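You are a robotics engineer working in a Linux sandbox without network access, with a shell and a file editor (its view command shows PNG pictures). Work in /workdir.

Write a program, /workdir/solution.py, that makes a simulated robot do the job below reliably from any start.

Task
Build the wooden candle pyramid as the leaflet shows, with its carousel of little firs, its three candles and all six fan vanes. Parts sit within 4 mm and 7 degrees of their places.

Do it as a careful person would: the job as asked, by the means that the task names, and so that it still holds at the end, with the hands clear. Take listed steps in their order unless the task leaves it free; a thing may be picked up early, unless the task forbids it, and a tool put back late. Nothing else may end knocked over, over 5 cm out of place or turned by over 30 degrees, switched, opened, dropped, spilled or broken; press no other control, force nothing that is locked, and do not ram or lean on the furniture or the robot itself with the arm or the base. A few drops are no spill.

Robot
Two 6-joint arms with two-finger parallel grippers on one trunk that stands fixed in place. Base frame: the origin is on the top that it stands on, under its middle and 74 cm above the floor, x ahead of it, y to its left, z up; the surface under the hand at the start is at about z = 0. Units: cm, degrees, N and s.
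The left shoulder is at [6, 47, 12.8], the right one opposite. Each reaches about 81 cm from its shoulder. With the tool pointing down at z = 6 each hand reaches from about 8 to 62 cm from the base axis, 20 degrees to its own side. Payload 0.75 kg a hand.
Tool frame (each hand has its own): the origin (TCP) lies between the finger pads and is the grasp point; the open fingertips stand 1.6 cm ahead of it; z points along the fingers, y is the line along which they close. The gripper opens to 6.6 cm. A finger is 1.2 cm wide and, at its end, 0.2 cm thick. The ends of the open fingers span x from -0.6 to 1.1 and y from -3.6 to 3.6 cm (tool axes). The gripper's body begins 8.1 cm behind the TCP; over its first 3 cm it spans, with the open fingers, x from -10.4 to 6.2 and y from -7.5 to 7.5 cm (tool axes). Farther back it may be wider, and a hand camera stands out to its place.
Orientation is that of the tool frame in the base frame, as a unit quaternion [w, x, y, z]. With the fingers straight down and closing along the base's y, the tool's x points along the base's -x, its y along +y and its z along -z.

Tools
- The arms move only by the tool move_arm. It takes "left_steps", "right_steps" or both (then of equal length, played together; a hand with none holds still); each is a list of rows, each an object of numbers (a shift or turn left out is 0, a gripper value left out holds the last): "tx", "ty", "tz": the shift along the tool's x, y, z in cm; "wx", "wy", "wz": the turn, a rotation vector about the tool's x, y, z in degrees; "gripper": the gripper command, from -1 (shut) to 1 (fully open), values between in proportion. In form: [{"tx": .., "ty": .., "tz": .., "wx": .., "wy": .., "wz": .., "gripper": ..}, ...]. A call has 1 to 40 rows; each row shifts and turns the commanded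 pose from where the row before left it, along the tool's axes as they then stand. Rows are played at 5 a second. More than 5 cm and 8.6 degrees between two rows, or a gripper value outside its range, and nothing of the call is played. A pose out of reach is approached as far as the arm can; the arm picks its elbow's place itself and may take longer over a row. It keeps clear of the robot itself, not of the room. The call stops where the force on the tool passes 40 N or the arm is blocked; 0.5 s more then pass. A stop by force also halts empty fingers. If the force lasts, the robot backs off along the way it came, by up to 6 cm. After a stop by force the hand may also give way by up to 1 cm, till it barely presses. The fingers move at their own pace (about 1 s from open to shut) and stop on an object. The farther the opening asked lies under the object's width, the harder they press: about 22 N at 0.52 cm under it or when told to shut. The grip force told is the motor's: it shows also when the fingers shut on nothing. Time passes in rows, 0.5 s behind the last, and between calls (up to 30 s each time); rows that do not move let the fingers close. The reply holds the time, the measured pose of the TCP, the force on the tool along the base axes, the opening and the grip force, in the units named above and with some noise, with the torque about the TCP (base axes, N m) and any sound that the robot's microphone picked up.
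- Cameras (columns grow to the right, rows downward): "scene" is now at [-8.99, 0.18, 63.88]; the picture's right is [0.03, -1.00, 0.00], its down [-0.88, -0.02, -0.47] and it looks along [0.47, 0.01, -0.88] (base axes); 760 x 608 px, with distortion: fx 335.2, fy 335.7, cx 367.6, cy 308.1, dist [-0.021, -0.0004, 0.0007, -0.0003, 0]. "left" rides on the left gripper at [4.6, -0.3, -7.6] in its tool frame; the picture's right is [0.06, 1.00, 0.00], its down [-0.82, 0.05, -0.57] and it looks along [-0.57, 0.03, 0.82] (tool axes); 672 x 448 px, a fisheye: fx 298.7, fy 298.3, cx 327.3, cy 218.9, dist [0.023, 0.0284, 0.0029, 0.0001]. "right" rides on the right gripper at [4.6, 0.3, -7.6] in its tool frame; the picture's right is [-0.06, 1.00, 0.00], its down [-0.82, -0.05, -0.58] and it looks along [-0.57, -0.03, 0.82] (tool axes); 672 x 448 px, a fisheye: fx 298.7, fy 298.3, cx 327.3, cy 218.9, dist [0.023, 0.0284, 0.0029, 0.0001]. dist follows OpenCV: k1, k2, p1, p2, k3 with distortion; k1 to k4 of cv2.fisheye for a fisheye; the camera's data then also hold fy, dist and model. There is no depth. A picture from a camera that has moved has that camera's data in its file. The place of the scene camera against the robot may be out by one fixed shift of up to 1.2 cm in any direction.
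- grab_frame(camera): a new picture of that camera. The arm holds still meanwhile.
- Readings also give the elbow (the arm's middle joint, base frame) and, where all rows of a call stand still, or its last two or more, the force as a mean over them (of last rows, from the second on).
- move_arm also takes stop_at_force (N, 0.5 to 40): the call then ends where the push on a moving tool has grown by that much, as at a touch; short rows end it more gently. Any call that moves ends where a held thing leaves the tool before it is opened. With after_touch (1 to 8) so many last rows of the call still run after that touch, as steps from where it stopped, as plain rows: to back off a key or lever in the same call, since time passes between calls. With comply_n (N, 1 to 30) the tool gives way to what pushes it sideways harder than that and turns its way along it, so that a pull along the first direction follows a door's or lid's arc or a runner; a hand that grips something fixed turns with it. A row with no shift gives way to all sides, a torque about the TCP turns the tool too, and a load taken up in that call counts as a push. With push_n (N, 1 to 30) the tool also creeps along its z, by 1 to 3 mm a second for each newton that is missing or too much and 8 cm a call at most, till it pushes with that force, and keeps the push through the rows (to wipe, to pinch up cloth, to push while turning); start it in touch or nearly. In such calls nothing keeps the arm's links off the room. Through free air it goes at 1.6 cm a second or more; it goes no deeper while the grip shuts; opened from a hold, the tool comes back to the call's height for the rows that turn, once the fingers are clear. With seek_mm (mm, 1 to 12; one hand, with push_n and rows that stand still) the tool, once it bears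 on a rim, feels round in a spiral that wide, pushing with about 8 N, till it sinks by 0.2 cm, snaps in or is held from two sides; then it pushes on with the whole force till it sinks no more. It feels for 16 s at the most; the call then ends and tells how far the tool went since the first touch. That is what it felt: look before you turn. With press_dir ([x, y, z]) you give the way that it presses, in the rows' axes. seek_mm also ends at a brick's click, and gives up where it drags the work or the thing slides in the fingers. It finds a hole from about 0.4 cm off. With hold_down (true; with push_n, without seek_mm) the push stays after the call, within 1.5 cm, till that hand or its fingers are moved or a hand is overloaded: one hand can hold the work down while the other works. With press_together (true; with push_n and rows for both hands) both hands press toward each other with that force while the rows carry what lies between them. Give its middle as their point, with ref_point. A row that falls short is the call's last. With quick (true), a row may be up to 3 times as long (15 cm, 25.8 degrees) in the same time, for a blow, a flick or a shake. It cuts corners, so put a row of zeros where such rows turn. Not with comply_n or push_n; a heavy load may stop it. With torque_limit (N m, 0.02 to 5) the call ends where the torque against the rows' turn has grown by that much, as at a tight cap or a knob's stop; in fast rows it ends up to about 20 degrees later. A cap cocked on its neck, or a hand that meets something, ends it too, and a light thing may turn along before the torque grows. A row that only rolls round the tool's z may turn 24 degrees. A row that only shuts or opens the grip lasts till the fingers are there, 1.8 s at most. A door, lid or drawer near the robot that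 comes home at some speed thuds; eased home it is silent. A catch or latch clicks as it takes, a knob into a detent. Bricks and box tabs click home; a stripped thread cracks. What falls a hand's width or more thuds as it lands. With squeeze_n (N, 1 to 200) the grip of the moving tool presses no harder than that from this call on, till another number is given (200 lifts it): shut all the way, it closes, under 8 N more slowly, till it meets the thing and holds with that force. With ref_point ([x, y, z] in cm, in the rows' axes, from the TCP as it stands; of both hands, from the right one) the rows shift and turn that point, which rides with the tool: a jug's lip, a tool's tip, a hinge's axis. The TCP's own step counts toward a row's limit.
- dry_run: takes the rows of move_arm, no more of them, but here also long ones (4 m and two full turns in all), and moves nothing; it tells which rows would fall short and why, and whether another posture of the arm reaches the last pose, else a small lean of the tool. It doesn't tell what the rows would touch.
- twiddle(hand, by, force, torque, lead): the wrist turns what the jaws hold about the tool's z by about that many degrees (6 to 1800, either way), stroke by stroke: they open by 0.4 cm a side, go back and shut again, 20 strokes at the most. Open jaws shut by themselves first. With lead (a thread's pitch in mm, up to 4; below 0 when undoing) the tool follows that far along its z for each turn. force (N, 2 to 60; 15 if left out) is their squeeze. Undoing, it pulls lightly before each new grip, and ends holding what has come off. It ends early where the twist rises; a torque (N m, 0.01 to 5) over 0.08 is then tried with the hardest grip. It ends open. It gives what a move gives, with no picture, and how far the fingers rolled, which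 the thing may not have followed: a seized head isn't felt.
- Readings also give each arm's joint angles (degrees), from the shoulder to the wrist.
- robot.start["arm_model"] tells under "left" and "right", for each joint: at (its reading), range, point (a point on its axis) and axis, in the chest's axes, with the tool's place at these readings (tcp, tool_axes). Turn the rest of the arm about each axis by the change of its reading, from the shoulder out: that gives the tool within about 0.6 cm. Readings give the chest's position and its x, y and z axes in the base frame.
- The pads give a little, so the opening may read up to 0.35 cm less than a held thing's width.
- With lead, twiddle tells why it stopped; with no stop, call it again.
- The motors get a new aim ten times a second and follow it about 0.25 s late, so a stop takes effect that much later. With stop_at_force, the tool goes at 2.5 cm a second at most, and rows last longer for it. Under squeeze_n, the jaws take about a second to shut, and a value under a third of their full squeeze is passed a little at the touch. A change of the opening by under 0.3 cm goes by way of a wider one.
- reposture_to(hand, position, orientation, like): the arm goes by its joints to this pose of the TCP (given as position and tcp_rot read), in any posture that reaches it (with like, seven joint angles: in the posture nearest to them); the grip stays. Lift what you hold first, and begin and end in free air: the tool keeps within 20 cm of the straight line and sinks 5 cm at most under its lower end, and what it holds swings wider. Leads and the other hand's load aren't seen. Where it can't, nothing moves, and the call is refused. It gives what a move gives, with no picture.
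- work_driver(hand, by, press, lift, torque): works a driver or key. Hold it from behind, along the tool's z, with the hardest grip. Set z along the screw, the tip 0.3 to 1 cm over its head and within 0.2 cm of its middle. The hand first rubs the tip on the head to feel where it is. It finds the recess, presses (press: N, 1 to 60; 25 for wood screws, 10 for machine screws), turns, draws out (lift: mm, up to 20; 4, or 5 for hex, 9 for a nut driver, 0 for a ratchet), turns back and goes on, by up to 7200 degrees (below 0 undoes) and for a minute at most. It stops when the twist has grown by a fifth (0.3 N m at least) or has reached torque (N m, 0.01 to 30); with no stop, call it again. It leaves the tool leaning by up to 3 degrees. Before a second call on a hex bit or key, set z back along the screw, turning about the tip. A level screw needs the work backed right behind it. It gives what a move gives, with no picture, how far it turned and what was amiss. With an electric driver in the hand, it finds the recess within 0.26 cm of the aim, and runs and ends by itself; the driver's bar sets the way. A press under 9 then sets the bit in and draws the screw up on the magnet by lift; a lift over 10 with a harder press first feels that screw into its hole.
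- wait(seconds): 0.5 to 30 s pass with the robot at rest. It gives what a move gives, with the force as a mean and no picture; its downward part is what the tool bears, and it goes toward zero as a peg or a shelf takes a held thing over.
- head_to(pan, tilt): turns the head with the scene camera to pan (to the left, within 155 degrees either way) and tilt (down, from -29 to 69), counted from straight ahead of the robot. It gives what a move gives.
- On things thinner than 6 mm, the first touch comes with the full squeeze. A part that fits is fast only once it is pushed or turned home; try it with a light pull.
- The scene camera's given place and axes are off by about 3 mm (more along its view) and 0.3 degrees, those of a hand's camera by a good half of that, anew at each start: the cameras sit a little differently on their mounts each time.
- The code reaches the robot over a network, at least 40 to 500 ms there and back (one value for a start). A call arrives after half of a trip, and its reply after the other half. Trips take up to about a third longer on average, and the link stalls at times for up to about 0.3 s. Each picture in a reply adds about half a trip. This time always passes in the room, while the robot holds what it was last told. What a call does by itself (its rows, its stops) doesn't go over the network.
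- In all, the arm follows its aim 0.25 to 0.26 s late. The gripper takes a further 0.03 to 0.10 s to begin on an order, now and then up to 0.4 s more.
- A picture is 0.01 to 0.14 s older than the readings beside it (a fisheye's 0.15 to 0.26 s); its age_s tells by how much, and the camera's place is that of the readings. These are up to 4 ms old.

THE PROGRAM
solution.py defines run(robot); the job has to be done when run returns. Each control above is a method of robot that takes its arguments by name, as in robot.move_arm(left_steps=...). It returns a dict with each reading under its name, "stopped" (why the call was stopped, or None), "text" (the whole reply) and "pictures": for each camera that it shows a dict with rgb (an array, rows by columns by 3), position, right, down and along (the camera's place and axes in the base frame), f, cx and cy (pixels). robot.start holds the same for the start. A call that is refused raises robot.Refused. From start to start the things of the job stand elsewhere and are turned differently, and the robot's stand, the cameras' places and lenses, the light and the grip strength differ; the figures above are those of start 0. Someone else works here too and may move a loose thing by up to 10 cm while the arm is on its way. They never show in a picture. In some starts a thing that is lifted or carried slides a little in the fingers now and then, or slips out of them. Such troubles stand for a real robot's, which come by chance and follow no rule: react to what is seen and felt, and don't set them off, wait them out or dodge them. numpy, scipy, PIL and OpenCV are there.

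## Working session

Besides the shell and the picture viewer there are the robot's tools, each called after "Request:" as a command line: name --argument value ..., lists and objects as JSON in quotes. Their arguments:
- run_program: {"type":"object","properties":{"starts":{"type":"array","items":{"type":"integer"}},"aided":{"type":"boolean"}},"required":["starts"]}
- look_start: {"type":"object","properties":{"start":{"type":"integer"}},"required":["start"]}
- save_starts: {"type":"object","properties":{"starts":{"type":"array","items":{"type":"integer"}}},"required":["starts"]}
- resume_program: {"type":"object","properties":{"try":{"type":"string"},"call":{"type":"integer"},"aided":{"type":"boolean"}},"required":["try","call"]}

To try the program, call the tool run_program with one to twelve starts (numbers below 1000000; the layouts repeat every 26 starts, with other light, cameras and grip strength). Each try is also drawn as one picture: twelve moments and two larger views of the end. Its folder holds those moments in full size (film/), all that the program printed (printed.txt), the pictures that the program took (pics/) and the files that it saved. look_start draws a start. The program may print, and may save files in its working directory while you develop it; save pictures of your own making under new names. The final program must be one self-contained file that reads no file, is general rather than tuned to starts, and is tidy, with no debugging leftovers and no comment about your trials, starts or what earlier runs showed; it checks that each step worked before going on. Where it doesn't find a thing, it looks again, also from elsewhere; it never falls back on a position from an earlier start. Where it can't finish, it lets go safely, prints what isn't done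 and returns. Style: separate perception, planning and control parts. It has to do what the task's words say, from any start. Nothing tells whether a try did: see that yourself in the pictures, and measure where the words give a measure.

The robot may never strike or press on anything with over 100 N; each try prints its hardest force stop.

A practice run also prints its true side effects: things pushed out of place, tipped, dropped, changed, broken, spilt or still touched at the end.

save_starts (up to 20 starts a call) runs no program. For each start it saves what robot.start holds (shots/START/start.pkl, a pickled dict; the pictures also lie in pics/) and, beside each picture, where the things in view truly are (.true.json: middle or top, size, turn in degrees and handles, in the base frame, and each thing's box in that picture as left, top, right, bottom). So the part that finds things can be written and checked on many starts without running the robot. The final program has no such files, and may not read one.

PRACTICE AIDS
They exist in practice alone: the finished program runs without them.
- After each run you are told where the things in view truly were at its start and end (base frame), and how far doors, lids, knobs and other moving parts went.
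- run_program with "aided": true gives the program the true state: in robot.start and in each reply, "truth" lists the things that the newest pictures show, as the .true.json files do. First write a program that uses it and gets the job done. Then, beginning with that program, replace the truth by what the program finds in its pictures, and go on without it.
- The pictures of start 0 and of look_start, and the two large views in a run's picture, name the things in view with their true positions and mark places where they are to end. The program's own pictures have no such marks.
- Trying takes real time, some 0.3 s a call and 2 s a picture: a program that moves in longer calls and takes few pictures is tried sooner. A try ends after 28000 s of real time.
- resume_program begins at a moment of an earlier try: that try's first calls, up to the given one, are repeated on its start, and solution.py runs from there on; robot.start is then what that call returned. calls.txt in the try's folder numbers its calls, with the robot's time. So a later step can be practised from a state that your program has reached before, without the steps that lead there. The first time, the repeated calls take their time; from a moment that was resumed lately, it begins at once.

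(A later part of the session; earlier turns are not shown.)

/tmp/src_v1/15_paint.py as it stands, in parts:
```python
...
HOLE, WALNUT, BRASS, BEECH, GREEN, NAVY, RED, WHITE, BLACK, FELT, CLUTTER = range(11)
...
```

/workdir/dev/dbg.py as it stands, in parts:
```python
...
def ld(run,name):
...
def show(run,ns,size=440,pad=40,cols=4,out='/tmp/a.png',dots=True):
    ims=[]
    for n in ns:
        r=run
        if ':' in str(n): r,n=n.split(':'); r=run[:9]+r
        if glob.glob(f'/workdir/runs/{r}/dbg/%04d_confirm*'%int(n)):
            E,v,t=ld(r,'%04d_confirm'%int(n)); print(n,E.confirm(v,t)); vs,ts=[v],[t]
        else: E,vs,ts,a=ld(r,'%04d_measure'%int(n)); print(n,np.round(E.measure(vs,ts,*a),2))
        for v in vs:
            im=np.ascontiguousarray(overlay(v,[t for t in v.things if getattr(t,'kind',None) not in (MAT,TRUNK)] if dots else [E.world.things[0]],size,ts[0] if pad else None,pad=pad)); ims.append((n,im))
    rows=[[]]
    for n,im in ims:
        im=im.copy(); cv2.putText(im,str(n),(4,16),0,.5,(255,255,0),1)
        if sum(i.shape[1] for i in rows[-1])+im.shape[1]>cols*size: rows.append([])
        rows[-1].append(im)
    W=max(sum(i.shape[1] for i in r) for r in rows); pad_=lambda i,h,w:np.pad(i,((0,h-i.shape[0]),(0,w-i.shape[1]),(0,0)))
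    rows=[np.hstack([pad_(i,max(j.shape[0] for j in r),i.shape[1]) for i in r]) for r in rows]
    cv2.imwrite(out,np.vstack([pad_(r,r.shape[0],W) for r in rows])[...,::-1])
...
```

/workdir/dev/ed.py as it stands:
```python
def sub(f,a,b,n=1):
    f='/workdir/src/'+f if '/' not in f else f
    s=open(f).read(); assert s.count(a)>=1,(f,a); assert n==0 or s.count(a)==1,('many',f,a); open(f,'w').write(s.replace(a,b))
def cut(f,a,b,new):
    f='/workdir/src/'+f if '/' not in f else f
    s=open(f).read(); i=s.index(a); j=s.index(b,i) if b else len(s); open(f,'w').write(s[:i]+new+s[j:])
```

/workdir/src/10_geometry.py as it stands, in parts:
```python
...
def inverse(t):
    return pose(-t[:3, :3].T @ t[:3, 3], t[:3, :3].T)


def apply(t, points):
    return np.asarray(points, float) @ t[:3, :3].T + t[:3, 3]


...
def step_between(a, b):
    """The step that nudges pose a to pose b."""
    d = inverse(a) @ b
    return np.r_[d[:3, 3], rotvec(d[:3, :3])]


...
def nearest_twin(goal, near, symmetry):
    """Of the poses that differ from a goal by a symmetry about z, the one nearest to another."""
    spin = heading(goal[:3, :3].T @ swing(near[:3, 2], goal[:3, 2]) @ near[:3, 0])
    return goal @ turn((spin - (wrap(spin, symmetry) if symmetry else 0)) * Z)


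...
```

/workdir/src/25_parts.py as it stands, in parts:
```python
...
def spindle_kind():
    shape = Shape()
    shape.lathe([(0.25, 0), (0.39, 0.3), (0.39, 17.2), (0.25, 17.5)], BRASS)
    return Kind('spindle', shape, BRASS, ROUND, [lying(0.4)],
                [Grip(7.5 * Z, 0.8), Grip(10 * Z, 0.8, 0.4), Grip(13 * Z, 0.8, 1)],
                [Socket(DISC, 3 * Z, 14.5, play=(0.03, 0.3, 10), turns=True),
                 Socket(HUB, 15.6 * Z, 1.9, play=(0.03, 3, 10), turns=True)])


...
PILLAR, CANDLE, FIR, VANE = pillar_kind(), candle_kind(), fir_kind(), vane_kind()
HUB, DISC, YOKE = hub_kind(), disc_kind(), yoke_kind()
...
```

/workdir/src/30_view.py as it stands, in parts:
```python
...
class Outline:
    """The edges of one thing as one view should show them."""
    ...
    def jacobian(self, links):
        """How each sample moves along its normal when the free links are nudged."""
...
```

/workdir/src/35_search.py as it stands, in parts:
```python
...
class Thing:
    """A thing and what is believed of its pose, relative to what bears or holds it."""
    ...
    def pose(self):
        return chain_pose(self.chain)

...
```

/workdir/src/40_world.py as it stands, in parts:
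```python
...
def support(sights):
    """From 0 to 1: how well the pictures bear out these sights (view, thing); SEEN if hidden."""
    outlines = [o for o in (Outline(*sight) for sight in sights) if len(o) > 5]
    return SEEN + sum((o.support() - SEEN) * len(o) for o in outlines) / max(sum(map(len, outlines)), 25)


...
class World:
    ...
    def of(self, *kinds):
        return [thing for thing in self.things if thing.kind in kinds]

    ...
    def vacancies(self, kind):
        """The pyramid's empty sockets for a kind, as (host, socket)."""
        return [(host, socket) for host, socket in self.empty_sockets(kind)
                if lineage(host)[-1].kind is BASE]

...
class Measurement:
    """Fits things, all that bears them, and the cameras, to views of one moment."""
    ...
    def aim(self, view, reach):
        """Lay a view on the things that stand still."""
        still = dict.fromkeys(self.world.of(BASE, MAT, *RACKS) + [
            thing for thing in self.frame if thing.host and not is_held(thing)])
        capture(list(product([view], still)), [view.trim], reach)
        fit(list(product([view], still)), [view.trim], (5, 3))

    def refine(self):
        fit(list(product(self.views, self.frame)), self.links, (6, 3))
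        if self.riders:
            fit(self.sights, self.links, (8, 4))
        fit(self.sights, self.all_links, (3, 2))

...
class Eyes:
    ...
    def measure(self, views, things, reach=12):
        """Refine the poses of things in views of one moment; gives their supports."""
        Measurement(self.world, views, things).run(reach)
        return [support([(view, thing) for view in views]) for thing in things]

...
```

```bash
cd /workdir; sed -n 1,240p src/30_view.py
```

```text
# ======================================================================================
# Perception 3: pictures, and fitting shapes to their edges
# ======================================================================================

EDGE_NOISE = 0.7        # px, of one edge sample
EDGE_SPACING = 3.0      # px between the samples along an edge


class View:
    """One picture with its lens, the chain that places it, and the things that it may show."""

    def __init__(self, picture, chain, trim=None):
        self.rgb = np.asarray(picture['rgb'])
        self.smooth = cv2.GaussianBlur(self.rgb.astype(np.float32), (0, 0), 0.6)
        self.white = white_of(self.rgb)
        self.focal = np.array([picture['f'], picture.get('fy', picture['f'])], float)
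        self.centre = np.array([picture['cx'], picture['cy']], float)
        self.dist = np.asarray(picture.get('dist', np.zeros(5)), float)
        self.fisheye = picture.get('model') == 'fisheye'
        self.size = np.array(self.rgb.shape[1::-1])
        self.chain, self.trim = chain, trim     # the trim is the link that is this picture's own
        self.things = {}        # thing -> (shape, chain) at the time of the picture

    @property
    def pose(self):
        return chain_pose(self.chain)

    def add(self, thing):
        self.things[thing] = thing.shape, thing.chain

    def lens(self, local):
        """Pixels of points that are given in the camera's axes."""
        k = self.dist
        if self.fisheye:
            radius = np.maximum(np.hypot(local[:, 0], local[:, 1]), 1e-9)
            theta = np.arctan2(radius, local[:, 2])
            t = theta ** 2
            bent = theta * (1 + t * (k[0] + t * (k[1] + t * (k[2] + t * k[3]))))
            return local[:, :2] * (bent / radius)[:, None] * self.focal + self.centre
        a, b = np.clip(local[:, :2] / np.maximum(local[:, 2:], 1e-3), -2.5, 2.5).T
        t = a * a + b * b
        gain = 1 + t * (k[0] + t * (k[1] + t * k[4]))
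        flat = np.c_[a * gain + 2 * k[2] * a * b + k[3] * (t + 2 * a * a),
                     b * gain + k[2] * (t + 2 * b * b) + 2 * k[3] * a * b]
        return flat * self.focal + self.centre

    def project(self, points):
        return self.lens(apply(inverse(self.pose), np.atleast_2d(points)))

    def rays(self, pixels):
        """The directions in the room along which these pixels look."""
        pixels = np.atleast_2d(np.asarray(pixels, float))
        flat = (pixels - self.centre) / self.focal
        for _ in range(8):
            if self.fisheye:
                theta = np.linalg.norm(flat, axis=1, keepdims=True)
                local = np.c_[flat * np.sinc(theta / np.pi), np.cos(theta)]
            else:
                local = np.c_[flat, np.ones(len(flat))]
            flat = flat + 0.85 * (pixels - self.lens(local)) / self.focal
        return unit(local) @ self.pose[:3, :3].T

    def on_level(self, pixels, z):
        """Where these pixels' rays meet the level plane at height z."""
        eye, rays = self.pose[:3, 3], self.rays(pixels)
        return eye + rays * ((z - eye[2]) / np.minimum(rays[:, 2:], -1e-3))

    def inside(self, pixels, border=4):
        within = ((pixels > border) & (pixels < self.size - 1 - border)).all(1)
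        if self.fisheye:
            within &= np.linalg.norm(pixels - self.centre, axis=1) < 0.5 * self.size[0] - border
        return within

    def colours(self, pixels):
        """Colours at an array (rows, columns, 2) of pixel positions."""
        return cv2.remap(self.smooth, pixels.astype(np.float32), None, cv2.INTER_LINEAR,
                         borderMode=cv2.BORDER_REPLICATE)

    def unhidden(self, points, owner=None, ignored=()):
        """Which points in the room lie in the picture with nothing known before them."""
        eye = self.pose[:3, 3]
        seen = self.inside(self.project(points))
        for thing, (shape, chain) in self.things.items():
            if seen.any() and thing not in ignored:
                back = inverse(chain_pose(chain))
                grow = -0.01 if thing is owner else thing.halo
                seen[seen] = ~shape.hides(apply(back, eye), apply(back, points[seen]), grow)
        return seen


class Outline:
    """The edges of one thing as one view should show them."""

    def __init__(self, view, thing):
        self.view, self.thing = view, thing
        shape, self.chain = view.things[thing]
        place, camera = chain_pose(self.chain), view.pose
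        points, tangents, outward, paints = shape.edges_from(apply(inverse(place), camera[:3, 3]))
        points = apply(place, points)
        local = apply(inverse(camera), points)
        pixels = view.lens(local)
        slopes = np.stack([(view.lens(local + 0.01 * axis) - pixels) / 0.01
                           for axis in camera[:3, :3]], axis=2)
        along = np.einsum('nij,nj->ni', slopes, tangents @ place[:3, :3].T)
        share = np.minimum(np.linalg.norm(along, axis=1) / EDGE_SPACING, 1)
        keep = np.diff(np.floor(np.cumsum(share)), prepend=0) > 0
        keep[keep] = view.unhidden(points[keep], thing)
        normals = unit(along[keep] @ [[0, 1], [-1, 0]])
        slopes, outward = slopes[keep], outward[keep] @ place[:3, :3].T
        normals[np.einsum('ni,nij,nj->n', normals, slopes, outward) < 0] *= -1
        self.points, self.pixels, self.normals = points[keep], pixels[keep], normals
        self.paints, self.crease = paints[keep], ~outward.any(1)
        self.slopes = np.einsum('ni,nij->nj', normals, slopes)

    def __len__(self):
        return len(self.points)

    def evidence(self, reach, shift=(0, 0)):
        """Offsets along the normals, with the contrast and an edge's likelihood at each."""
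        offsets = np.arange(-reach - 2, reach + 2.1, 0.5)
        spots = self.pixels[:, None] + shift + offsets[:, None] * self.normals[:, None]
        aside = (self.normals @ [[0, 1], [-1, 0]])[:, None]
        strip = sum(self.view.colours(spots + s * aside) for s in (-1, 0, 1)) / 3
        inner, outer = strip[:, :-8], strip[:, 8:]
        change = strip[:, 5:-3] - strip[:, 3:-5]
        contrast = np.linalg.norm(change, axis=2)
        relative = contrast / (strip[:, 4:-4].mean(2) + 40)
        likely = relative ** 2 / (relative ** 2 + 0.045 ** 2)
        hole = self.paints == HOLE
        likely[hole] *= change[hole].sum(2) > 0
        own = paint_match(inner / self.view.white, self.paints[:, None])
        other = paint_match(outer / self.view.white, self.paints[:, None])
        fits = np.where(self.crease[:, None], 0.7 * np.minimum(own, other), own * (1 - 0.3 * other))
        likely[~hole] *= 0.15 + 0.85 * fits[~hole]
        return offsets[4:-4], contrast, likely

    def candidates(self, reach):
        """For each sample, the offsets of the edges near it and their likelihoods."""
        offsets, contrast, likely = self.evidence(reach + 0.5)
        before, here, after = contrast[:, :-2], contrast[:, 1:-1], contrast[:, 2:]
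        peak = (here >= before) & (here > after)
        strongest = maximum_filter1d(here, 11, axis=1)
        fine = 0.25 * (before - after) / np.minimum(before - 2 * here + after, -1e-6)
        return (offsets[1:-1] + np.where(peak, fine, 0),
                likely[:, 1:-1] * peak * np.sqrt(here / (strongest + 1e-6)))

    def jacobian(self, links):
        """How each sample moves along its normal when the free links are nudged."""
        result = np.zeros((len(self), 6 * len(links)))
        for chain, sign in ((self.chain, 1), (self.view.chain, -1)):
            frame = np.eye(4)
            for link in chain:
                frame = frame @ link.pose
                if link in links:
                    i = 6 * links.index(link)
                    lever = np.cross(self.points - frame[:3, 3], self.slopes) * RAD
                    result[:, i:i + 3] += sign * self.slopes @ frame[:3, :3]
                    result[:, i + 3:i + 6] += sign * lever @ frame[:3, :3]
        return result

    def support(self):
        """From 0 to 1: how well the picture bears out the outline where it is now."""
        if len(self) < 6:
            return 0.0
        offsets, likely = self.candidates(2)
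        best = (likely * np.exp(-0.5 * (offsets / 1.0) ** 2)).max(1)
        return float(np.average(best, weights=np.where(self.crease, 0.2, 1)))


def fit(sights, links, reaches=(6, 3, 2)):
    """Adjust the links till the outlines of the sights (view, thing) lie on edges.

    Returns the information matrix of the result, priors included.
    """
    prior = block_diag(*[link.info for link in links])
    info = prior
    for reach in reaches:
        outlines = [o for o in (Outline(*sight) for sight in sights) if len(o)]
        if not outlines:
            break
        offsets, likely = map(np.vstack, zip(*[o.candidates(reach) for o in outlines]))
        jacobian = np.vstack([o.jacobian(links) for o in outlines])
        strain = np.concatenate([step_between(link.mean, link.pose) for link in links])
        step = np.zeros(len(strain))
        for width in np.geomspace(0.6 * reach, max(0.2 * reach, 0.6), 8):
            misses = offsets - (jacobian @ step)[:, None]
            votes = likely * np.exp(-0.5 * (misses / width) ** 2)
            total = votes.sum(1) + 1e-9
            weighted = jacobian.T * (total / (total + 0.15) / max(EDGE_NOISE, 0.5 * width) ** 2)
            info = prior + weighted @ jacobian
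            pull = weighted @ ((votes * offsets).sum(1) / total)
            step = np.linalg.solve(info, pull - prior @ strain)
        for link, own in zip(links, step.reshape(-1, 6)):
            link.pose = nudged(link.pose, own)
    return info


def slide_search(sights, reach):
    """The shift in the picture, of up to reach px, that lays these outlines best on edges."""
    outlines = [Outline(*sight) for sight in sights]
    view = sights[0][0]
    pixels, normals, paints = (np.concatenate([getattr(o, name)[~o.crease] for o in outlines])
                               for name in ('pixels', 'normals', 'paints'))
    if len(pixels) < 8:
        return np.zeros(2), 0.0
    few = slice(None, None, len(pixels) // 150 + 1)
    pixels, normals, paints = pixels[few, None], normals[few, None], paints[few, None]

    def scores(shifts, gap):
        inner = view.colours(pixels + shifts - gap * normals)
        outer = view.colours(pixels + shifts + gap * normals)
        relative = np.linalg.norm(outer - inner, axis=2) / ((inner + outer).mean(2) / 2 + 40)
        edge = relative ** 2 / (relative ** 2 + 0.12 ** 2)
        own = paint_match(inner / view.white, paints)
        other = paint_match(outer / view.white, paints)
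        fits = np.where(paints == HOLE, (outer - inner).sum(2) > 0, own * (1 - 0.3 * other))
        return (edge * (0.15 + 0.85 * fits)).mean(0)

    best = np.zeros(2)
    for span, pitch in ((reach, max(2.0, reach / 12)), (max(2.0, reach / 12), 1.0)):
        steps = np.arange(-np.ceil(span / pitch), np.ceil(span / pitch) + 1) * pitch
        shifts = best + np.array(list(product(steps, steps)))
        score = scores(shifts, max(1.3, 0.8 * pitch))
        best = shifts[np.argmax(score * (1 - 0.1 * (shifts ** 2).sum(1) / reach ** 2))]
    return best, float(score.max())


def capture(sights, links, reach):
    """Bring outlines that are up to reach px off near enough to their edges for a fit."""
    shift, score = slide_search(sights, reach)
    if score > 0:
        outlines = [Outline(*sight) for sight in sights]
        jacobian = np.vstack([o.jacobian(links) for o in outlines])
        wanted = np.concatenate([o.normals @ shift for o in outlines])
        weight = 10 / len(wanted)
        prior = block_diag(*[link.info for link in links])
        step = np.linalg.solve(prior + weight * jacobian.T @ jacobian, weight * jacobian.T @ wanted)
        for link, own in zip(links, step.reshape(-1, 6)):
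            link.pose = nudged(link.pose, own)
    return score
```

```bash
cd /workdir/dev; ls ../runs/013_start23/dbg | sed -n 1,400p | awk -F_ '$1>=135 && $1<=215' | tr '\n' ' '; cat > e.py <<'E'
from dbg import *
import load
_ap=load.appraise
for n in sys.argv[2:]:
    E,vs,ts,a=ld(sys.argv[1],'%04d_measure'%int(n))
    disc=E.world.of(DISC)[0]
    print('==',n,'prior disc',np.round(step_between(disc.socket.pose,disc.link.pose),2))
    def ap(s):
        r=_ap(s)
        print('   merit %.0f'%r[0],np.round(step_between(disc.socket.pose,disc.link.pose),2),' '.join('%s%d:%d/%.2f'%(t.kind.name[:2],vs.index(v),len(Outline(v,t)),Outline(v,t).support()) for v,t in s))
        return r
    load.appraise=ap
    E.measure(vs,ts,*a)
E
python3 e.py 013_start23 144 147 157 177
```

```text
0136_measure.pkl 0141_measure.pkl 0147_measure.pkl 0150_measure.pkl 0157_measure.pkl 0160_measure.pkl 0167_measure.pkl 0170_measure.pkl 0177_measure.pkl 0180_measure.pkl 0187_measure.pkl 0194_confirm.pkl 0194_review.pkl 0198_measure.pkl 0201_measure.pkl 0207_measure.pkl 0210_measure.pkl 0215_measure.pkl Traceback (most recent call last):
  File "/workdir/dev/e.py", line 5, in <module>
    E,vs,ts,a=ld(sys.argv[1],'%04d_measure'%int(n))
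              ~~^^^^^^^^^^^^^^^^^^^^^^^^^^^^^^^^^^^
  File "/workdir/dev/dbg.py", line 9, in ld
    f=sorted(glob.glob(f'/workdir/runs/{run}/dbg/{name}*'))[0]
      ~~~~~~~~~~~~~~~~~~~~~~~~~~~~~~~~~~~~~~~~~~~~~~~~~~~~~^^^
IndexError: list index out of range
```

```bash
cd /workdir/dev; python3 e.py 013_start23 141 147 157 177; python3 dbg.py 013_start23 141 147 size=600 pad=90 cols=2
```

```text
== 141 prior disc [ 0.04 -0.   -0.   -0.08 -0.09  9.21]
   merit 532 [ 0.03 -0.01 -0.04  0.   -0.03  8.95] fi0:132/0.40 di0:123/0.69 sp0:43/0.81 ba0:261/0.68 fi0:102/0.64 fi0:78/0.47 fi1:62/0.67 di1:168/0.79 sp1:113/0.73 ba1:253/0.73 fi1:59/0.63 fi1:69/0.58
   merit 533 [ 0.03 -0.01 -0.04 -0.01 -0.03  8.95] fi0:132/0.40 di0:123/0.69 sp0:43/0.81 ba0:261/0.68 fi0:102/0.64 fi0:78/0.47 fi1:62/0.67 di1:168/0.79 sp1:113/0.73 ba1:254/0.73 fi1:59/0.64 fi1:69/0.58
   merit 529 [ 0.03 -0.01 -0.04 -0.01 -0.01  8.96] fi0:132/0.40 di0:123/0.69 sp0:43/0.81 ba0:261/0.68 fi0:102/0.64 fi0:78/0.47 fi1:61/0.66 di1:168/0.79 sp1:113/0.73 ba1:253/0.72 fi1:59/0.63 fi1:68/0.57
   merit 529 [ 0.03 -0.01 -0.04 -0.   -0.02  8.94] fi0:132/0.40 di0:123/0.69 sp0:43/0.81 ba0:261/0.68 fi0:102/0.64 fi0:78/0.47 fi1:62/0.67 di1:168/0.79 sp1:113/0.72 ba1:253/0.72 fi1:59/0.62 fi1:68/0.57
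   merit 531 [ 0.03 -0.01 -0.04 -0.   -0.01  8.95] fi0:132/0.40 di0:123/0.69 sp0:43/0.81 ba0:262/0.68 fi0:102/0.64 fi0:78/0.47 fi1:63/0.67 di1:168/0.79 sp1:113/0.73 ba1:253/0.73 fi1:59/0.63 fi1:67/0.57
   merit 531 [ 0.03 -0.01 -0.04 -0.01 -0.04  8.98] fi0:132/0.40 di0:123/0.69 sp0:43/0.81 ba0:261/0.68 fi0:102/0.64 fi0:78/0.47 fi1:63/0.67 di1:168/0.79 sp1:113/0.73 ba1:253/0.72 fi1:59/0.63 fi1:67/0.57
   merit 486 [ 0.03 -0.01 -0.04 -0.01 -0.04  8.94] fi0:109/0.16 di0:122/0.70 sp0:43/0.81 ba0:261/0.68 fi0:102/0.63 fi0:78/0.47 fi1:64/0.40 di1:168/0.79 sp1:112/0.73 ba1:253/0.73 fi1:59/0.63 fi1:69/0.58
   merit 492 [ 0.03 -0.01 -0.04 -0.01 -0.03  8.87] fi0:112/0.26 di0:124/0.70 sp0:43/0.81 ba0:261/0.68 fi0:100/0.63 fi0:78/0.48 fi1:74/0.36 di1:166/0.79 sp1:113/0.73 ba1:253/0.72 fi1:59/0.63 fi1:69/0.58
   merit 532 [ 0.03 -0.01 -0.04 -0.   -0.02  8.96] fi0:132/0.40 di0:123/0.69 sp0:43/0.81 ba0:261/0.68 fi0:102/0.64 fi0:78/0.48 fi1:62/0.67 di1:168/0.79 sp1:113/0.73 ba1:253/0.73 fi1:59/0.63 fi1:69/0.57
   merit 530 [ 0.03 -0.01 -0.04 -0.02 -0.06  8.94] fi0:132/0.40 di0:123/0.69 sp0:43/0.81 ba0:261/0.68 fi0:102/0.64 fi0:78/0.47 fi1:62/0.67 di1:168/0.79 sp1:112/0.73 ba1:253/0.73 fi1:59/0.63 fi1:69/0.57
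   merit 531 [ 0.03 -0.01 -0.04  0.02  0.01  8.96] fi0:132/0.40 di0:123/0.69 sp0:43/0.81 ba0:261/0.68 fi0:102/0.63 fi0:78/0.47 fi1:62/0.67 di1:168/0.79 sp1:113/0.73 ba1:254/0.72 fi1:59/0.62 fi1:69/0.58
   merit 532 [ 0.03 -0.01 -0.04 -0.   -0.02  8.96] fi0:132/0.40 di0:123/0.69 sp0:43/0.81 ba0:261/0.68 fi0:102/0.64 fi0:78/0.48 fi1:62/0.67 di1:168/0.79 sp1:113/0.73 ba1:253/0.73 fi1:59/0.63 fi1:69/0.57
   merit 327 [  0.03  -0.01  -0.04  -0.08   0.11 -41.47] fi0:133/0.41 di0:135/0.55 sp0:43/0.81 ba0:262/0.66 fi0:55/0.02 fi0:126/0.02 fi1:64/0.67 di1:182/0.69 sp1:113/0.73 ba1:257/0.71 fi1:82/0.13 fi1:81/0.02
   merit 342 [ 0.03 -0.01 -0.04 -0.04 -0.01 45.81] fi0:132/0.40 di0:146/0.54 sp0:43/0.81 ba0:270/0.66 fi0:105/0.07 fi0:28/0.10 fi1:62/0.67 di1:182/0.65 sp1:113/0.73 ba1:249/0.71 fi1:54/0.04 fi1:66/0.03
   merit 532 [ 0.03 -0.01 -0.04 -0.   -0.02  8.96] fi0:132/0.40 di0:123/0.69 sp0:43/0.81 ba0:261/0.68 fi0:102/0.64 fi0:78/0.48 fi1:62/0.67 di1:168/0.79 sp1:113/0.73 ba1:253/0.73 fi1:59/0.63 fi1:69/0.57
== 147 prior disc [ 0.03 -0.01 -0.04  0.   -0.03  8.95]
   merit 326 [ -0.06  -0.04   0.05  -0.05   2.24 -18.11] fi0:133/0.36 di0:120/0.61 sp0:32/0.68 ba0:229/0.67 fi0:68/0.10 fi0:120/0.08 fi1:52/0.54 di1:173/0.76 sp1:113/0.74 ba1:256/0.71 fi1:63/0.25 fi1:86/0.07
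   merit 338 [ -0.07  -0.04   0.06  -0.12   2.28 -19.98] fi0:134/0.35 di0:122/0.60 sp0:32/0.70 ba0:229/0.67 fi0:63/0.09 fi0:97/0.11 fi1:55/0.55 di1:174/0.76 sp1:113/0.74 ba1:256/0.71 fi1:62/0.28 fi1:67/0.05
   merit 311 [ -0.07  -0.04   0.06  -0.05   2.25 -20.18] fi0:107/0.25 di0:117/0.60 sp0:31/0.71 ba0:229/0.66 fi0:63/0.10 fi0:97/0.11 fi1:46/0.39 di1:175/0.76 sp1:112/0.75 ba1:257/0.71 fi1:65/0.28 fi1:85/0.06
   merit 334 [ -0.07  -0.04   0.06  -0.08   2.27 -20.04] fi0:134/0.35 di0:122/0.60 sp0:32/0.71 ba0:229/0.67 fi0:64/0.10 fi0:97/0.11 fi1:55/0.55 di1:174/0.76 sp1:112/0.75 ba1:256/0.71 fi1:63/0.27 fi1:82/0.05
   merit 304 [ -0.07  -0.03   0.06  -0.03   2.19 -20.16] fi0:106/0.25 di0:121/0.60 sp0:32/0.70 ba0:229/0.67 fi0:63/0.09 fi0:101/0.10 fi1:47/0.30 di1:175/0.76 sp1:112/0.74 ba1:258/0.70 fi1:65/0.27 fi1:86/0.06
   merit 323 [ -0.07  -0.04   0.06  -0.08   2.24 -20.14] fi0:135/0.28 di0:121/0.60 sp0:31/0.71 ba0:229/0.67 fi0:64/0.09 fi0:97/0.11 fi1:55/0.51 di1:175/0.76 sp1:112/0.74 ba1:256/0.71 fi1:61/0.28 fi1:75/0.05
   merit 288 [ -0.07  -0.03   0.06  -0.03   2.17 -20.09] fi0:119/0.17 di0:104/0.60 sp0:32/0.70 ba0:229/0.66 fi0:64/0.10 fi0:100/0.11 fi1:51/0.27 di1:175/0.76 sp1:112/0.74 ba1:262/0.69 fi1:62/0.28 fi1:85/0.06
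   merit 303 [ -0.07  -0.04   0.06  -0.06   2.23 -20.2 ] fi0:119/0.22 di0:117/0.59 sp0:31/0.71 ba0:229/0.67 fi0:64/0.10 fi0:98/0.11 fi1:60/0.33 di1:175/0.76 sp1:112/0.75 ba1:255/0.71 fi1:65/0.27 fi1:86/0.05
   merit 336 [ -0.07  -0.04   0.06  -0.1    2.28 -20.05] fi0:134/0.35 di0:122/0.60 sp0:32/0.70 ba0:229/0.67 fi0:64/0.10 fi0:97/0.11 fi1:50/0.53 di1:174/0.76 sp1:113/0.74 ba1:257/0.71 fi1:62/0.27 fi1:66/0.05
   merit 315 [ -0.06  -0.04   0.06  -0.21   2.31 -22.95] fi0:133/0.36 di0:121/0.59 sp0:32/0.69 ba0:228/0.66 fi0:86/0.10 fi0:106/0.08 fi1:49/0.52 di1:173/0.76 sp1:112/0.75 ba1:256/0.71 fi1:82/0.19 fi1:66/0.03
   merit 333 [ -0.07  -0.04   0.05  -0.05   2.34 -17.55] fi0:134/0.35 di0:121/0.61 sp0:32/0.69 ba0:229/0.67 fi0:69/0.10 fi0:93/0.10 fi1:54/0.53 di1:174/0.76 sp1:113/0.74 ba1:256/0.71 fi1:64/0.26 fi1:81/0.07
   merit 333 [-0.07 -0.03  0.05  0.18  2.16 -9.44] fi0:134/0.35 di0:116/0.62 sp0:32/0.70 ba0:229/0.67 fi0:80/0.12 fi0:85/0.09 fi1:52/0.53 di1:170/0.77 sp1:113/0.74 ba1:256/0.70 fi1:62/0.21 fi1:69/0.07
   merit 309 [ -0.06  -0.04   0.05  -0.22   2.19 -29.12] fi0:134/0.36 di0:123/0.57 sp0:32/0.71 ba0:229/0.66 fi0:36/0.08 fi0:134/0.05 fi1:50/0.53 di1:176/0.75 sp1:113/0.74 ba1:257/0.70 fi1:63/0.15 fi1:84/0.03
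   merit 335 [ -0.07  -0.04   0.05  -0.1    2.3  -20.07] fi0:134/0.35 di0:122/0.60 sp0:32/0.70 ba0:229/0.66 fi0:63/0.09 fi0:97/0.11 fi1:50/0.53 di1:174/0.76 sp1:113/0.74 ba1:257/0.70 fi1:62/0.27 fi1:67/0.05
== 157 prior disc [-0.01  0.   -0.06 -0.13 -1.29  7.77]
   merit 327 [ -0.07  -0.03   0.06   0.26   2.08 -18.67] fi0:134/0.37 di0:119/0.59 sp0:32/0.70 ba0:231/0.67 fi0:64/0.13 fi0:121/0.08 fi1:54/0.58 di1:177/0.76 sp1:112/0.72 ba1:257/0.71 fi1:61/0.26 fi1:87/0.04
   merit 328 [ -0.07  -0.03   0.07   0.17   2.18 -19.79] fi0:134/0.37 di0:121/0.59 sp0:32/0.70 ba0:233/0.66 fi0:63/0.09 fi0:117/0.08 fi1:56/0.58 di1:176/0.77 sp1:112/0.72 ba1:257/0.70 fi1:63/0.24 fi1:76/0.06
   merit 327 [ -0.07  -0.03   0.07   0.2    2.14 -21.05] fi0:134/0.38 di0:120/0.60 sp0:32/0.70 ba0:234/0.66 fi0:60/0.09 fi0:131/0.08 fi1:56/0.57 di1:175/0.77 sp1:112/0.72 ba1:257/0.70 fi1:65/0.26 fi1:84/0.06
   merit 326 [ -0.07  -0.02   0.07   0.18   2.07 -19.2 ] fi0:134/0.35 di0:121/0.58 sp0:32/0.69 ba0:231/0.67 fi0:65/0.12 fi0:118/0.08 fi1:54/0.58 di1:176/0.77 sp1:112/0.72 ba1:257/0.70 fi1:65/0.26 fi1:80/0.06
   merit 293 [ -0.08  -0.02   0.07   0.19   1.97 -19.53] fi0:106/0.26 di0:120/0.58 sp0:33/0.67 ba0:231/0.67 fi0:65/0.11 fi0:126/0.07 fi1:43/0.31 di1:176/0.76 sp1:113/0.71 ba1:259/0.70 fi1:65/0.26 fi1:86/0.06
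   merit 306 [ -0.08  -0.03   0.07   0.19   2.16 -19.88] fi0:135/0.27 di0:120/0.59 sp0:32/0.69 ba0:233/0.66 fi0:63/0.10 fi0:124/0.07 fi1:54/0.53 di1:176/0.77 sp1:112/0.72 ba1:256/0.70 fi1:64/0.24 fi1:88/0.05
   merit 290 [ -0.07  -0.02   0.06   0.31   2.03 -16.57] fi0:114/0.17 di0:105/0.60 sp0:32/0.69 ba0:231/0.67 fi0:68/0.13 fi0:92/0.09 fi1:48/0.26 di1:174/0.77 sp1:112/0.72 ba1:263/0.69 fi1:62/0.23 fi1:69/0.05
   merit 287 [ -0.07  -0.03   0.07   0.22   2.14 -19.84] fi0:118/0.21 di0:115/0.59 sp0:32/0.69 ba0:234/0.66 fi0:63/0.09 fi0:124/0.07 fi1:61/0.31 di1:177/0.76 sp1:112/0.72 ba1:256/0.71 fi1:65/0.25 fi1:86/0.06
   merit 327 [ -0.07  -0.03   0.07   0.2    2.14 -20.05] fi0:134/0.36 di0:120/0.59 sp0:32/0.69 ba0:232/0.67 fi0:60/0.10 fi0:124/0.07 fi1:54/0.59 di1:175/0.77 sp1:112/0.72 ba1:257/0.70 fi1:64/0.26 fi1:86/0.06
   merit 323 [ -0.08  -0.03   0.07   0.1    2.09 -23.49] fi0:134/0.35 di0:119/0.58 sp0:32/0.68 ba0:232/0.66 fi0:70/0.12 fi0:108/0.07 fi1:53/0.58 di1:174/0.78 sp1:112/0.72 ba1:257/0.70 fi1:79/0.21 fi1:66/0.05
   merit 337 [ -0.07  -0.03   0.06   0.28   2.17 -17.06] fi0:134/0.37 di0:119/0.60 sp0:32/0.70 ba0:231/0.67 fi0:68/0.12 fi0:91/0.09 fi1:54/0.58 di1:174/0.77 sp1:112/0.72 ba1:258/0.70 fi1:64/0.23 fi1:68/0.04
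   merit 327 [-0.08 -0.02  0.07  0.46  2.05 -9.84] fi0:134/0.36 di0:116/0.61 sp0:32/0.68 ba0:230/0.67 fi0:76/0.13 fi0:110/0.08 fi1:54/0.58 di1:170/0.78 sp1:112/0.72 ba1:255/0.71 fi1:61/0.20 fi1:85/0.07
   merit 315 [ -0.08  -0.03   0.07   0.16   1.99 -28.89] fi0:134/0.36 di0:122/0.56 sp0:32/0.67 ba0:232/0.67 fi0:36/0.11 fi0:135/0.06 fi1:54/0.58 di1:176/0.76 sp1:112/0.72 ba1:257/0.70 fi1:65/0.20 fi1:84/0.03
   merit 327 [ -0.07  -0.03   0.07   0.2    2.14 -20.05] fi0:134/0.36 di0:120/0.59 sp0:32/0.69 ba0:232/0.67 fi0:60/0.10 fi0:124/0.07 fi1:54/0.59 di1:175/0.77 sp1:112/0.72 ba1:257/0.70 fi1:64/0.26 fi1:86/0.06
== 177 prior disc [ 0.02 -0.03 -0.04  0.05  0.05  2.32]
   merit 343 [ -0.07  -0.04   0.06  -0.15   1.99 -20.53] fi0:135/0.37 di0:121/0.59 sp0:31/0.77 ba0:225/0.68 fi0:57/0.13 fi0:99/0.08 fi1:53/0.55 di1:175/0.75 sp1:113/0.76 ba1:260/0.70 fi1:63/0.25 fi1:77/0.07
   merit 337 [ -0.07  -0.03   0.06  -0.17   1.97 -23.99] fi0:135/0.38 di0:124/0.57 sp0:31/0.77 ba0:230/0.67 fi0:39/0.15 fi0:126/0.08 fi1:50/0.55 di1:177/0.75 sp1:113/0.77 ba1:260/0.70 fi1:64/0.24 fi1:83/0.08
   merit 327 [ -0.07  -0.04   0.06  -0.23   2.09 -23.86] fi0:135/0.36 di0:125/0.58 sp0:31/0.76 ba0:232/0.66 fi0:43/0.14 fi0:129/0.07 fi1:52/0.56 di1:176/0.75 sp1:113/0.77 ba1:260/0.70 fi1:76/0.19 fi1:87/0.07
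   merit 328 [ -0.07  -0.03   0.06  -0.17   1.98 -23.9 ] fi0:135/0.37 di0:124/0.58 sp0:31/0.78 ba0:228/0.68 fi0:64/0.13 fi0:120/0.08 fi1:50/0.54 di1:177/0.75 sp1:113/0.76 ba1:260/0.70 fi1:81/0.18 fi1:80/0.07
   merit 325 [ -0.07  -0.03   0.06  -0.25   2.1  -23.15] fi0:113/0.27 di0:125/0.58 sp0:31/0.77 ba0:230/0.67 fi0:42/0.14 fi0:103/0.09 fi1:48/0.50 di1:176/0.75 sp1:113/0.76 ba1:259/0.70 fi1:65/0.24 fi1:71/0.07
   merit 318 [ -0.07  -0.04   0.06  -0.18   2.1  -22.49] fi0:135/0.31 di0:124/0.58 sp0:31/0.77 ba0:228/0.67 fi0:53/0.10 fi0:131/0.07 fi1:47/0.56 di1:174/0.75 sp1:112/0.76 ba1:260/0.70 fi1:66/0.23 fi1:84/0.08
   merit 287 [ -0.06  -0.04   0.06  -0.16   1.95 -20.51] fi0:116/0.17 di0:103/0.59 sp0:31/0.77 ba0:224/0.68 fi0:57/0.14 fi0:112/0.08 fi1:50/0.28 di1:174/0.74 sp1:113/0.76 ba1:265/0.69 fi1:76/0.21 fi1:85/0.08
   merit 299 [ -0.07  -0.04   0.06  -0.2    1.99 -23.79] fi0:120/0.22 di0:115/0.57 sp0:31/0.76 ba0:230/0.67 fi0:35/0.14 fi0:122/0.08 fi1:60/0.31 di1:178/0.74 sp1:113/0.77 ba1:258/0.70 fi1:69/0.21 fi1:82/0.07
   merit 333 [ -0.07  -0.04   0.06  -0.2    1.97 -23.52] fi0:135/0.37 di0:124/0.57 sp0:31/0.77 ba0:230/0.66 fi0:44/0.14 fi0:118/0.08 fi1:50/0.55 di1:177/0.75 sp1:113/0.76 ba1:260/0.70 fi1:72/0.21 fi1:80/0.08
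   merit 339 [ -0.07  -0.04   0.06  -0.28   1.95 -24.8 ] fi0:135/0.37 di0:124/0.57 sp0:31/0.76 ba0:233/0.66 fi0:42/0.15 fi0:108/0.07 fi1:51/0.55 di1:176/0.75 sp1:113/0.76 ba1:260/0.70 fi1:65/0.26 fi1:66/0.05
   merit 340 [ -0.07  -0.04   0.06  -0.13   2.06 -20.26] fi0:135/0.37 di0:121/0.59 sp0:31/0.76 ba0:224/0.68 fi0:58/0.13 fi0:103/0.09 fi1:50/0.55 di1:175/0.75 sp1:113/0.76 ba1:260/0.70 fi1:63/0.26 fi1:87/0.09
   merit 341 [ -0.07  -0.04   0.05  -0.08   2.08 -12.54] fi0:135/0.36 di0:121/0.61 sp0:31/0.77 ba0:222/0.69 fi0:68/0.11 fi0:115/0.10 fi1:52/0.55 di1:173/0.76 sp1:113/0.76 ba1:258/0.71 fi1:65/0.25 fi1:87/0.10
   merit 330 [ -0.07  -0.04   0.06  -0.21   2.01 -23.71] fi0:135/0.37 di0:124/0.57 sp0:31/0.77 ba0:228/0.67 fi0:48/0.15 fi0:127/0.08 fi1:50/0.55 di1:177/0.75 sp1:113/0.77 ba1:260/0.70 fi1:75/0.20 fi1:85/0.07
141 [0.49 0.75]
147 [0.41 0.69]
```

View /tmp/a.png

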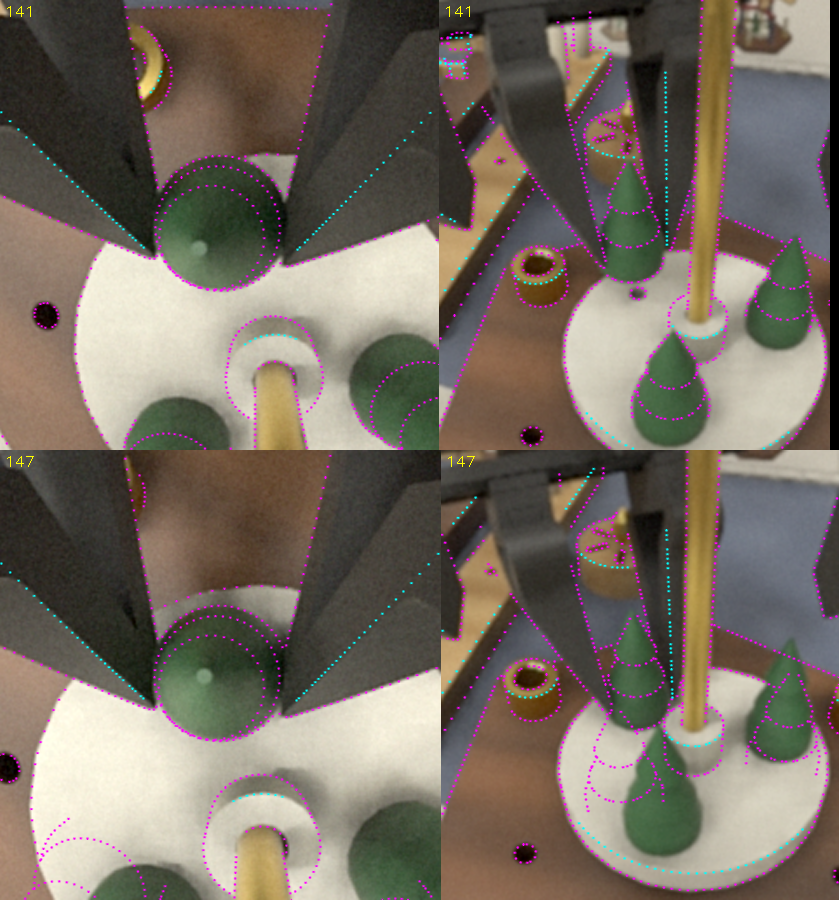

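```bash
cd /workdir/dev; cat > e.py <<'E'
from dbg import *
import load
_fit=load.fit
E,vs,ts,a=ld('013_start23','0147_measure')
disc=E.world.of(DISC)[0]
M=Measurement(E.world,vs,ts)
def fit2(s,l,r=(6,3,2)):
    for x in r:
        if disc.link in l:
            for v in vs:
                o=Outline(v,disc); J=o.jacobian([disc.link])[:,5]; loc=apply(inverse(disc.pose),o.points)
                print('      n',len(o),'holes',(o.paints==HOLE).sum(),'J',np.round(np.abs(J[o.paints!=HOLE]).max(),3),np.round(J[o.paints!=HOLE].mean(),4),np.round(np.abs(J[o.paints==HOLE]).max(initial=0),3))
        _fit(s,l,(x,))
        print(x,len(s),np.round(step_between(disc.socket.pose,disc.link.pose),2), np.round(step_between(disc.host.socket.pose,disc.host.link.pose),2))
load.fit=fit2
for v in vs: M.aim(v,12)
M.refine()
E
python3 e.py; sed -n 1,152p ../src/20_shape.py | grep -n "def \|circle" 
```

```text
5 7 [ 0.03 -0.01 -0.04  0.   -0.03  8.95] [  0.01  -0.01   0.08  -0.06   0.04 -20.95]
3 7 [ 0.03 -0.01 -0.04  0.   -0.03  8.95] [  0.01  -0.01   0.08  -0.06   0.04 -20.95]
5 7 [ 0.03 -0.01 -0.04  0.   -0.03  8.95] [  0.01  -0.01   0.08  -0.06   0.04 -20.95]
3 7 [ 0.03 -0.01 -0.04  0.   -0.03  8.95] [  0.01  -0.01   0.08  -0.06   0.04 -20.95]
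      n 130 holes 8 J 0.0 -0.0 0.0
      n 157 holes 0 J 0.0 0.0 0.0
6 8 [ -0.08  -0.04   0.1    0.59   2.64 -31.73] [ -0.05   0.04   0.01   0.86   1.95 -20.95]
      n 126 holes 9 J 0.0 -0.0 0.0
      n 175 holes 2 J 0.0 -0.0 0.0
3 8 [ -0.07  -0.04   0.06  -0.02   2.23 -18.18] [ -0.05   0.04   0.05   0.75   2.09 -20.95]
      n 117 holes 8 J 0.0 -0.0 0.0
      n 173 holes 1 J 0.0 -0.0 0.0
8 12 [ -0.05  -0.04   0.06  -0.06   2.22 -17.9 ] [ -0.05   0.04   0.03   1.01   1.91 -20.96]
      n 121 holes 9 J 0.0 -0.0 0.0
      n 171 holes 0 J 0.0 -0.0 0.0
4 12 [ -0.06  -0.04   0.05  -0.14   2.45 -18.08] [ -0.05   0.05   0.05   0.8    1.98 -20.95]
      n 120 holes 9 J 0.0 -0.0 0.0
      n 173 holes 0 J 0.0 -0.0 0.0
3 12 [ -0.06  -0.04   0.05  -0.09   2.3  -18.25] [ -0.05   0.04   0.05   0.75   2.05 -20.95]
      n 119 holes 9 J 0.0 -0.0 0.0
      n 173 holes 0 J 0.0 -0.0 0.0
2 12 [ -0.06  -0.04   0.05  -0.05   2.24 -18.11] [ -0.05   0.04   0.05   0.72   2.08 -20.95]
12:    def __init__(self):
20:    def _solid(self, corners, paint):
29:    def line(self, a, b, normal_a, normal_b, paint):
36:    def circle(self, centre, radius, normal_a, normal_b, paint):
37:        """A level circle; the normals beside it are given as (outward, upward)."""
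46:    def block(self, corners, paint, edges=True):
56:    def box(self, xs, ys, zs, paint, at=np.eye(4), edges=True):
59:    def lathe(self, profile, paint, at=np.zeros(3)):
71:                self.circle(at + z * Z, radius, below, above, paint)
73:    def hole(self, centre, radius):
75:        self.circle(np.asarray(centre, float), radius, (0, 1), (0, 1), HOLE)
77:    def slot(self, xs, ys, z, at=np.eye(4)):
83:    def done(self):
92:    def edges_from(self, eye):
122:    def hides(self, eye, points, grow=0.0):
139:    def distances(self, points):
143:    def surface(self, pitch):
```

```bash
cd /workdir; sed -n 1,75p src/35_search.py; grep -n -A14 "class Link" src/10_geometry.py;  grep -n -A12 "def covariance" src/*.py
```

```text
# ======================================================================================
# Perception 4: the things on the table, and finding them in a picture
# ======================================================================================

ZONE = np.array([(-6, -37), (73, 55)])      # the part of the table that is searched
ON_TABLE = (0.5, 0.5, 0.03, 0.6, 0.6, 10)   # sigmas of a pose, along and about the room's axes
PROPPED = (0.5, 0.5, 0.4, 12, 12, 12)
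FLAT = (0.3, 0.3, 0.01, 0.02, 0.02, 2)
PADS = pose((0.33, 0, 1))                   # where the fingers hold, in the tool's axes
IN_HAND = (0.25, 0.03, 0.25, 1, 6, 1)       # sigmas of a held part, along and about those axes


class Thing:
    """A thing and what is believed of its pose, relative to what bears or holds it."""

    halo = 0.05
    meant_for = None        # the socket that it was picked up for

    def __init__(self, kind, where, spread=ON_TABLE, host=None, socket=None):
        self.kind = kind
        self.put(where, spread, host, socket)

    def put(self, where, spread, host=None, socket=None, about=None):
        """Believe it to be at this pose in the room, to within sigmas in the room's or given axes."""
        self.host, self.socket, self.spread = host, socket, spread
        if about is None:
            about = pose(apply(where, min(socket.travel, 2) / 2 * Z if socket else 0 * Z))
        self.link = Link(inverse(host.pose) @ where if host else where,
                         covariance(spread, about, where))

    @property
    def shape(self):
        return self.kind.shape

    @property
    def chain(self):
        return (self.host.chain if self.host else []) + [self.link]

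    @property
    def pose(self):
        return chain_pose(self.chain)

    @property
    def middle(self):
        return apply(self.pose, self.shape.middle)

    @property
    def cloud(self):
        return apply(self.pose, self.kind.cloud)

    @property
    def sample(self):
        """Some sixty points of the cloud."""
        return self.cloud[::len(self.kind.cloud) // 60 + 1]


def in_zone(points):
    return ((points[:, :2] > ZONE[0]) & (points[:, :2] < ZONE[1])).all(1)


def seated(host, socket):
    """A new part that sits home in a socket."""
    return Thing(socket.kind, host.pose @ socket.pose @ socket.droop, socket.spread, host, socket)


def patches(view, shape, place):
    """The outlines of a shape's solids and holes in a view: (height, paint, polygon)."""
    facing = (view.pose[:3, 3] - apply(place, shape.middle)) @ place[:3, 2] > 0
    groups = list(zip(shape.corners, shape.paints)) + [(rim, HOLE) for rim in shape.holes if facing]
    points = apply(place, np.vstack([corners for corners, _ in groups]))
    pixels = np.clip(view.project(points), -2000, 3000).astype(np.float32)
    ahead = apply(inverse(view.pose), points)[:, 2] > 0.5
    ends = np.cumsum([len(corners) for corners, _ in groups])
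    spans = [slice(end - len(corners), end) for (corners, _), end in zip(groups, ends)]
    return [(points[span, 2].max() + 0.05 * (paint == HOLE), paint, cv2.convexHull(pixels[span])[:, 0])
105:class Link:
106-    """An uncertain relative pose. Chains of links place the cameras and the things."""
107-
108-    def __init__(self, value, spread=None):
109-        self.pose = self.mean = value
110-        self.info = None
111-        if spread is not None:
112-            self.expect(value, spread)
113-
114-    def expect(self, value, spread):
115-        """Start from this pose, believed to within spread (six sigmas or a covariance)."""
116-        spread = np.asarray(spread, float)
117-        self.pose = self.mean = value
118-        self.info = np.diag(spread ** -2.0) if spread.ndim == 1 else np.linalg.inv(spread)
119-
src/10_geometry.py:97:def covariance(spread, about, where):
src/10_geometry.py-98-    """For steps in the axes of one pose, the covariance of six sigmas that hold about another."""
src/10_geometry.py-99-    seen = inverse(where) @ about
src/10_geometry.py-100-    carry = block_diag(seen[:3, :3], seen[:3, :3])
src/10_geometry.py-101-    carry[:3, 3:] = np.cross(seen[:3, 3], seen[:3, :3].T).T * RAD
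src/10_geometry.py-102-    return carry @ np.diag(np.square(spread)) @ carry.T
src/10_geometry.py-103-
src/10_geometry.py-104-
src/10_geometry.py-105-class Link:
src/10_geometry.py-106-    """An uncertain relative pose. Chains of links place the cameras and the things."""
src/10_geometry.py-107-
src/10_geometry.py-108-    def __init__(self, value, spread=None):
src/10_geometry.py-109-        self.pose = self.mean = value
```

```bash
cd /workdir/dev; cat > e2.py <<'E'
from ed import *
sub('35_search.py','''        """Believe it to be at this pose in the room, to within sigmas in the room's or given axes."""
        self.host, self.socket, self.spread = host, socket, spread
        if about is None:
            about = pose(apply(where, min(socket.travel, 2) / 2 * Z if socket else 0 * Z))
''','''        """Believe it to be at this pose, to within sigmas in given axes, its socket's or the room's."""
        self.host, self.socket, self.spread = host, socket, spread
        if about is None:
            about = where @ pose(min(socket.travel, 2) / 2 * Z) if socket else pose(where[:3, 3])
''')
sub('25_parts.py','play=(0.03, 0.3, 10)','play=(0.03, 1, 10)')
E
python3 e2.py; cat > e.py <<'E'
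from dbg import *
import load
for n in sys.argv[2:]:
    E,vs,ts,a=ld(sys.argv[1],'%04d_measure'%int(n))
    disc=E.world.of(DISC)[0]
    for t in E.world.things:
        if t.socket: t.link.info=Thing(t.kind,t.pose,t.socket.spread,t.host,t.socket).link.info
    print(disc.socket.spread)
    E.measure(vs,ts,*a)
    s=Measurement(E.world,vs,ts).sights
    print(n,np.round(step_between(disc.socket.pose,disc.link.pose),2),' '.join('%s%d:%d/%.2f'%(t.kind.name[:2],vs.index(v),len(Outline(v,t)),Outline(v,t).support()) for v,t in s))
    for h,k in E.world.vacancies(FIR): print('   ',np.round(step_between(nearest_twin(h.pose@k.pose,ts[0].pose,0),ts[0].pose),2))
E
python3 e.py 013_start23 141 147 150 157 160 167 177
```

```text
(0.03, 0.03, 0.05, 1, 1, 10)
141 [ 0.03 -0.01 -0.04  0.   -0.04  8.97] fi0:132/0.40 di0:123/0.69 sp0:43/0.81 ba0:261/0.68 fi0:102/0.63 fi0:77/0.48 fi1:62/0.67 di1:168/0.79 sp1:113/0.73 ba1:253/0.72 fi1:59/0.63 fi1:68/0.57
    [ 0.18  0.29  1.79  1.32 -1.16  0.  ]
(0.03, 0.03, 0.05, 1, 1, 10)
147 [-0.1  -0.02  0.05  0.85  3.13  6.18] fi0:134/0.36 di0:121/0.69 sp0:33/0.69 ba0:224/0.68 fi0:104/0.63 fi0:61/0.48 fi1:54/0.55 di1:157/0.85 sp1:113/0.75 ba1:252/0.71 fi1:61/0.66 fi1:70/0.66
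    [ 0.04  0.02  0.11  2.52 -4.46  0.  ]
(0.03, 0.03, 0.05, 1, 1, 10)
150 [ 0.   -0.01 -0.04 -0.31 -1.75  7.77] fi0:134/0.40 di0:125/0.71 sp0:44/0.76 ba0:252/0.68 fi0:107/0.63 fi0:80/0.47 fi1:63/0.61 di1:170/0.82 sp1:114/0.74 ba1:254/0.71 fi1:59/0.59 fi1:68/0.58
    [ 0.11  0.02  1.43 -0.64  0.17  0.  ]
(0.03, 0.03, 0.05, 1, 1, 10)
157 [-0.1  -0.    0.06  1.13  2.84  5.97] fi0:134/0.38 di0:121/0.67 sp0:31/0.73 ba0:228/0.67 fi0:102/0.62 fi0:61/0.44 fi1:58/0.59 di1:157/0.85 sp1:112/0.72 ba1:253/0.71 fi1:61/0.67 fi1:70/0.64
    [ 0.05  0.01  0.12  2.01 -4.3   0.  ]
(0.03, 0.03, 0.05, 1, 1, 10)
160 [ 0.03  0.02 -0.04 -0.36 -1.78  7.25] fi0:135/0.44 di0:127/0.71 sp0:44/0.71 ba0:257/0.69 fi0:103/0.66 fi0:80/0.46 fi1:61/0.59 di1:168/0.82 sp1:114/0.73 ba1:255/0.72 fi1:59/0.62 fi1:67/0.55
    [ 0.09 -0.01  1.32 -0.14  0.39  0.  ]
(0.03, 0.03, 0.05, 1, 1, 10)
167 [-0.12 -0.02  0.04 -0.76  3.71  0.08] fi0:135/0.37 di0:112/0.69 sp0:39/0.76 ba0:229/0.67 fi0:102/0.59 fi0:85/0.45 fi1:61/0.56 di1:171/0.81 sp1:114/0.76 ba1:257/0.73 fi1:62/0.65 fi1:70/0.64
    [-0.16  0.14  0.85  5.54 -4.31  0.  ]
(0.03, 0.03, 0.05, 1, 1, 10)
177 [-0.1  -0.02  0.06  0.47  2.87  0.86] fi0:135/0.37 di0:121/0.66 sp0:31/0.78 ba0:219/0.70 fi0:90/0.61 fi0:72/0.50 fi1:53/0.56 di1:166/0.81 sp1:113/0.77 ba1:256/0.71 fi1:61/0.66 fi1:68/0.64
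    [ 0.06 -0.03  0.11  0.71 -4.85  0.  ]
```

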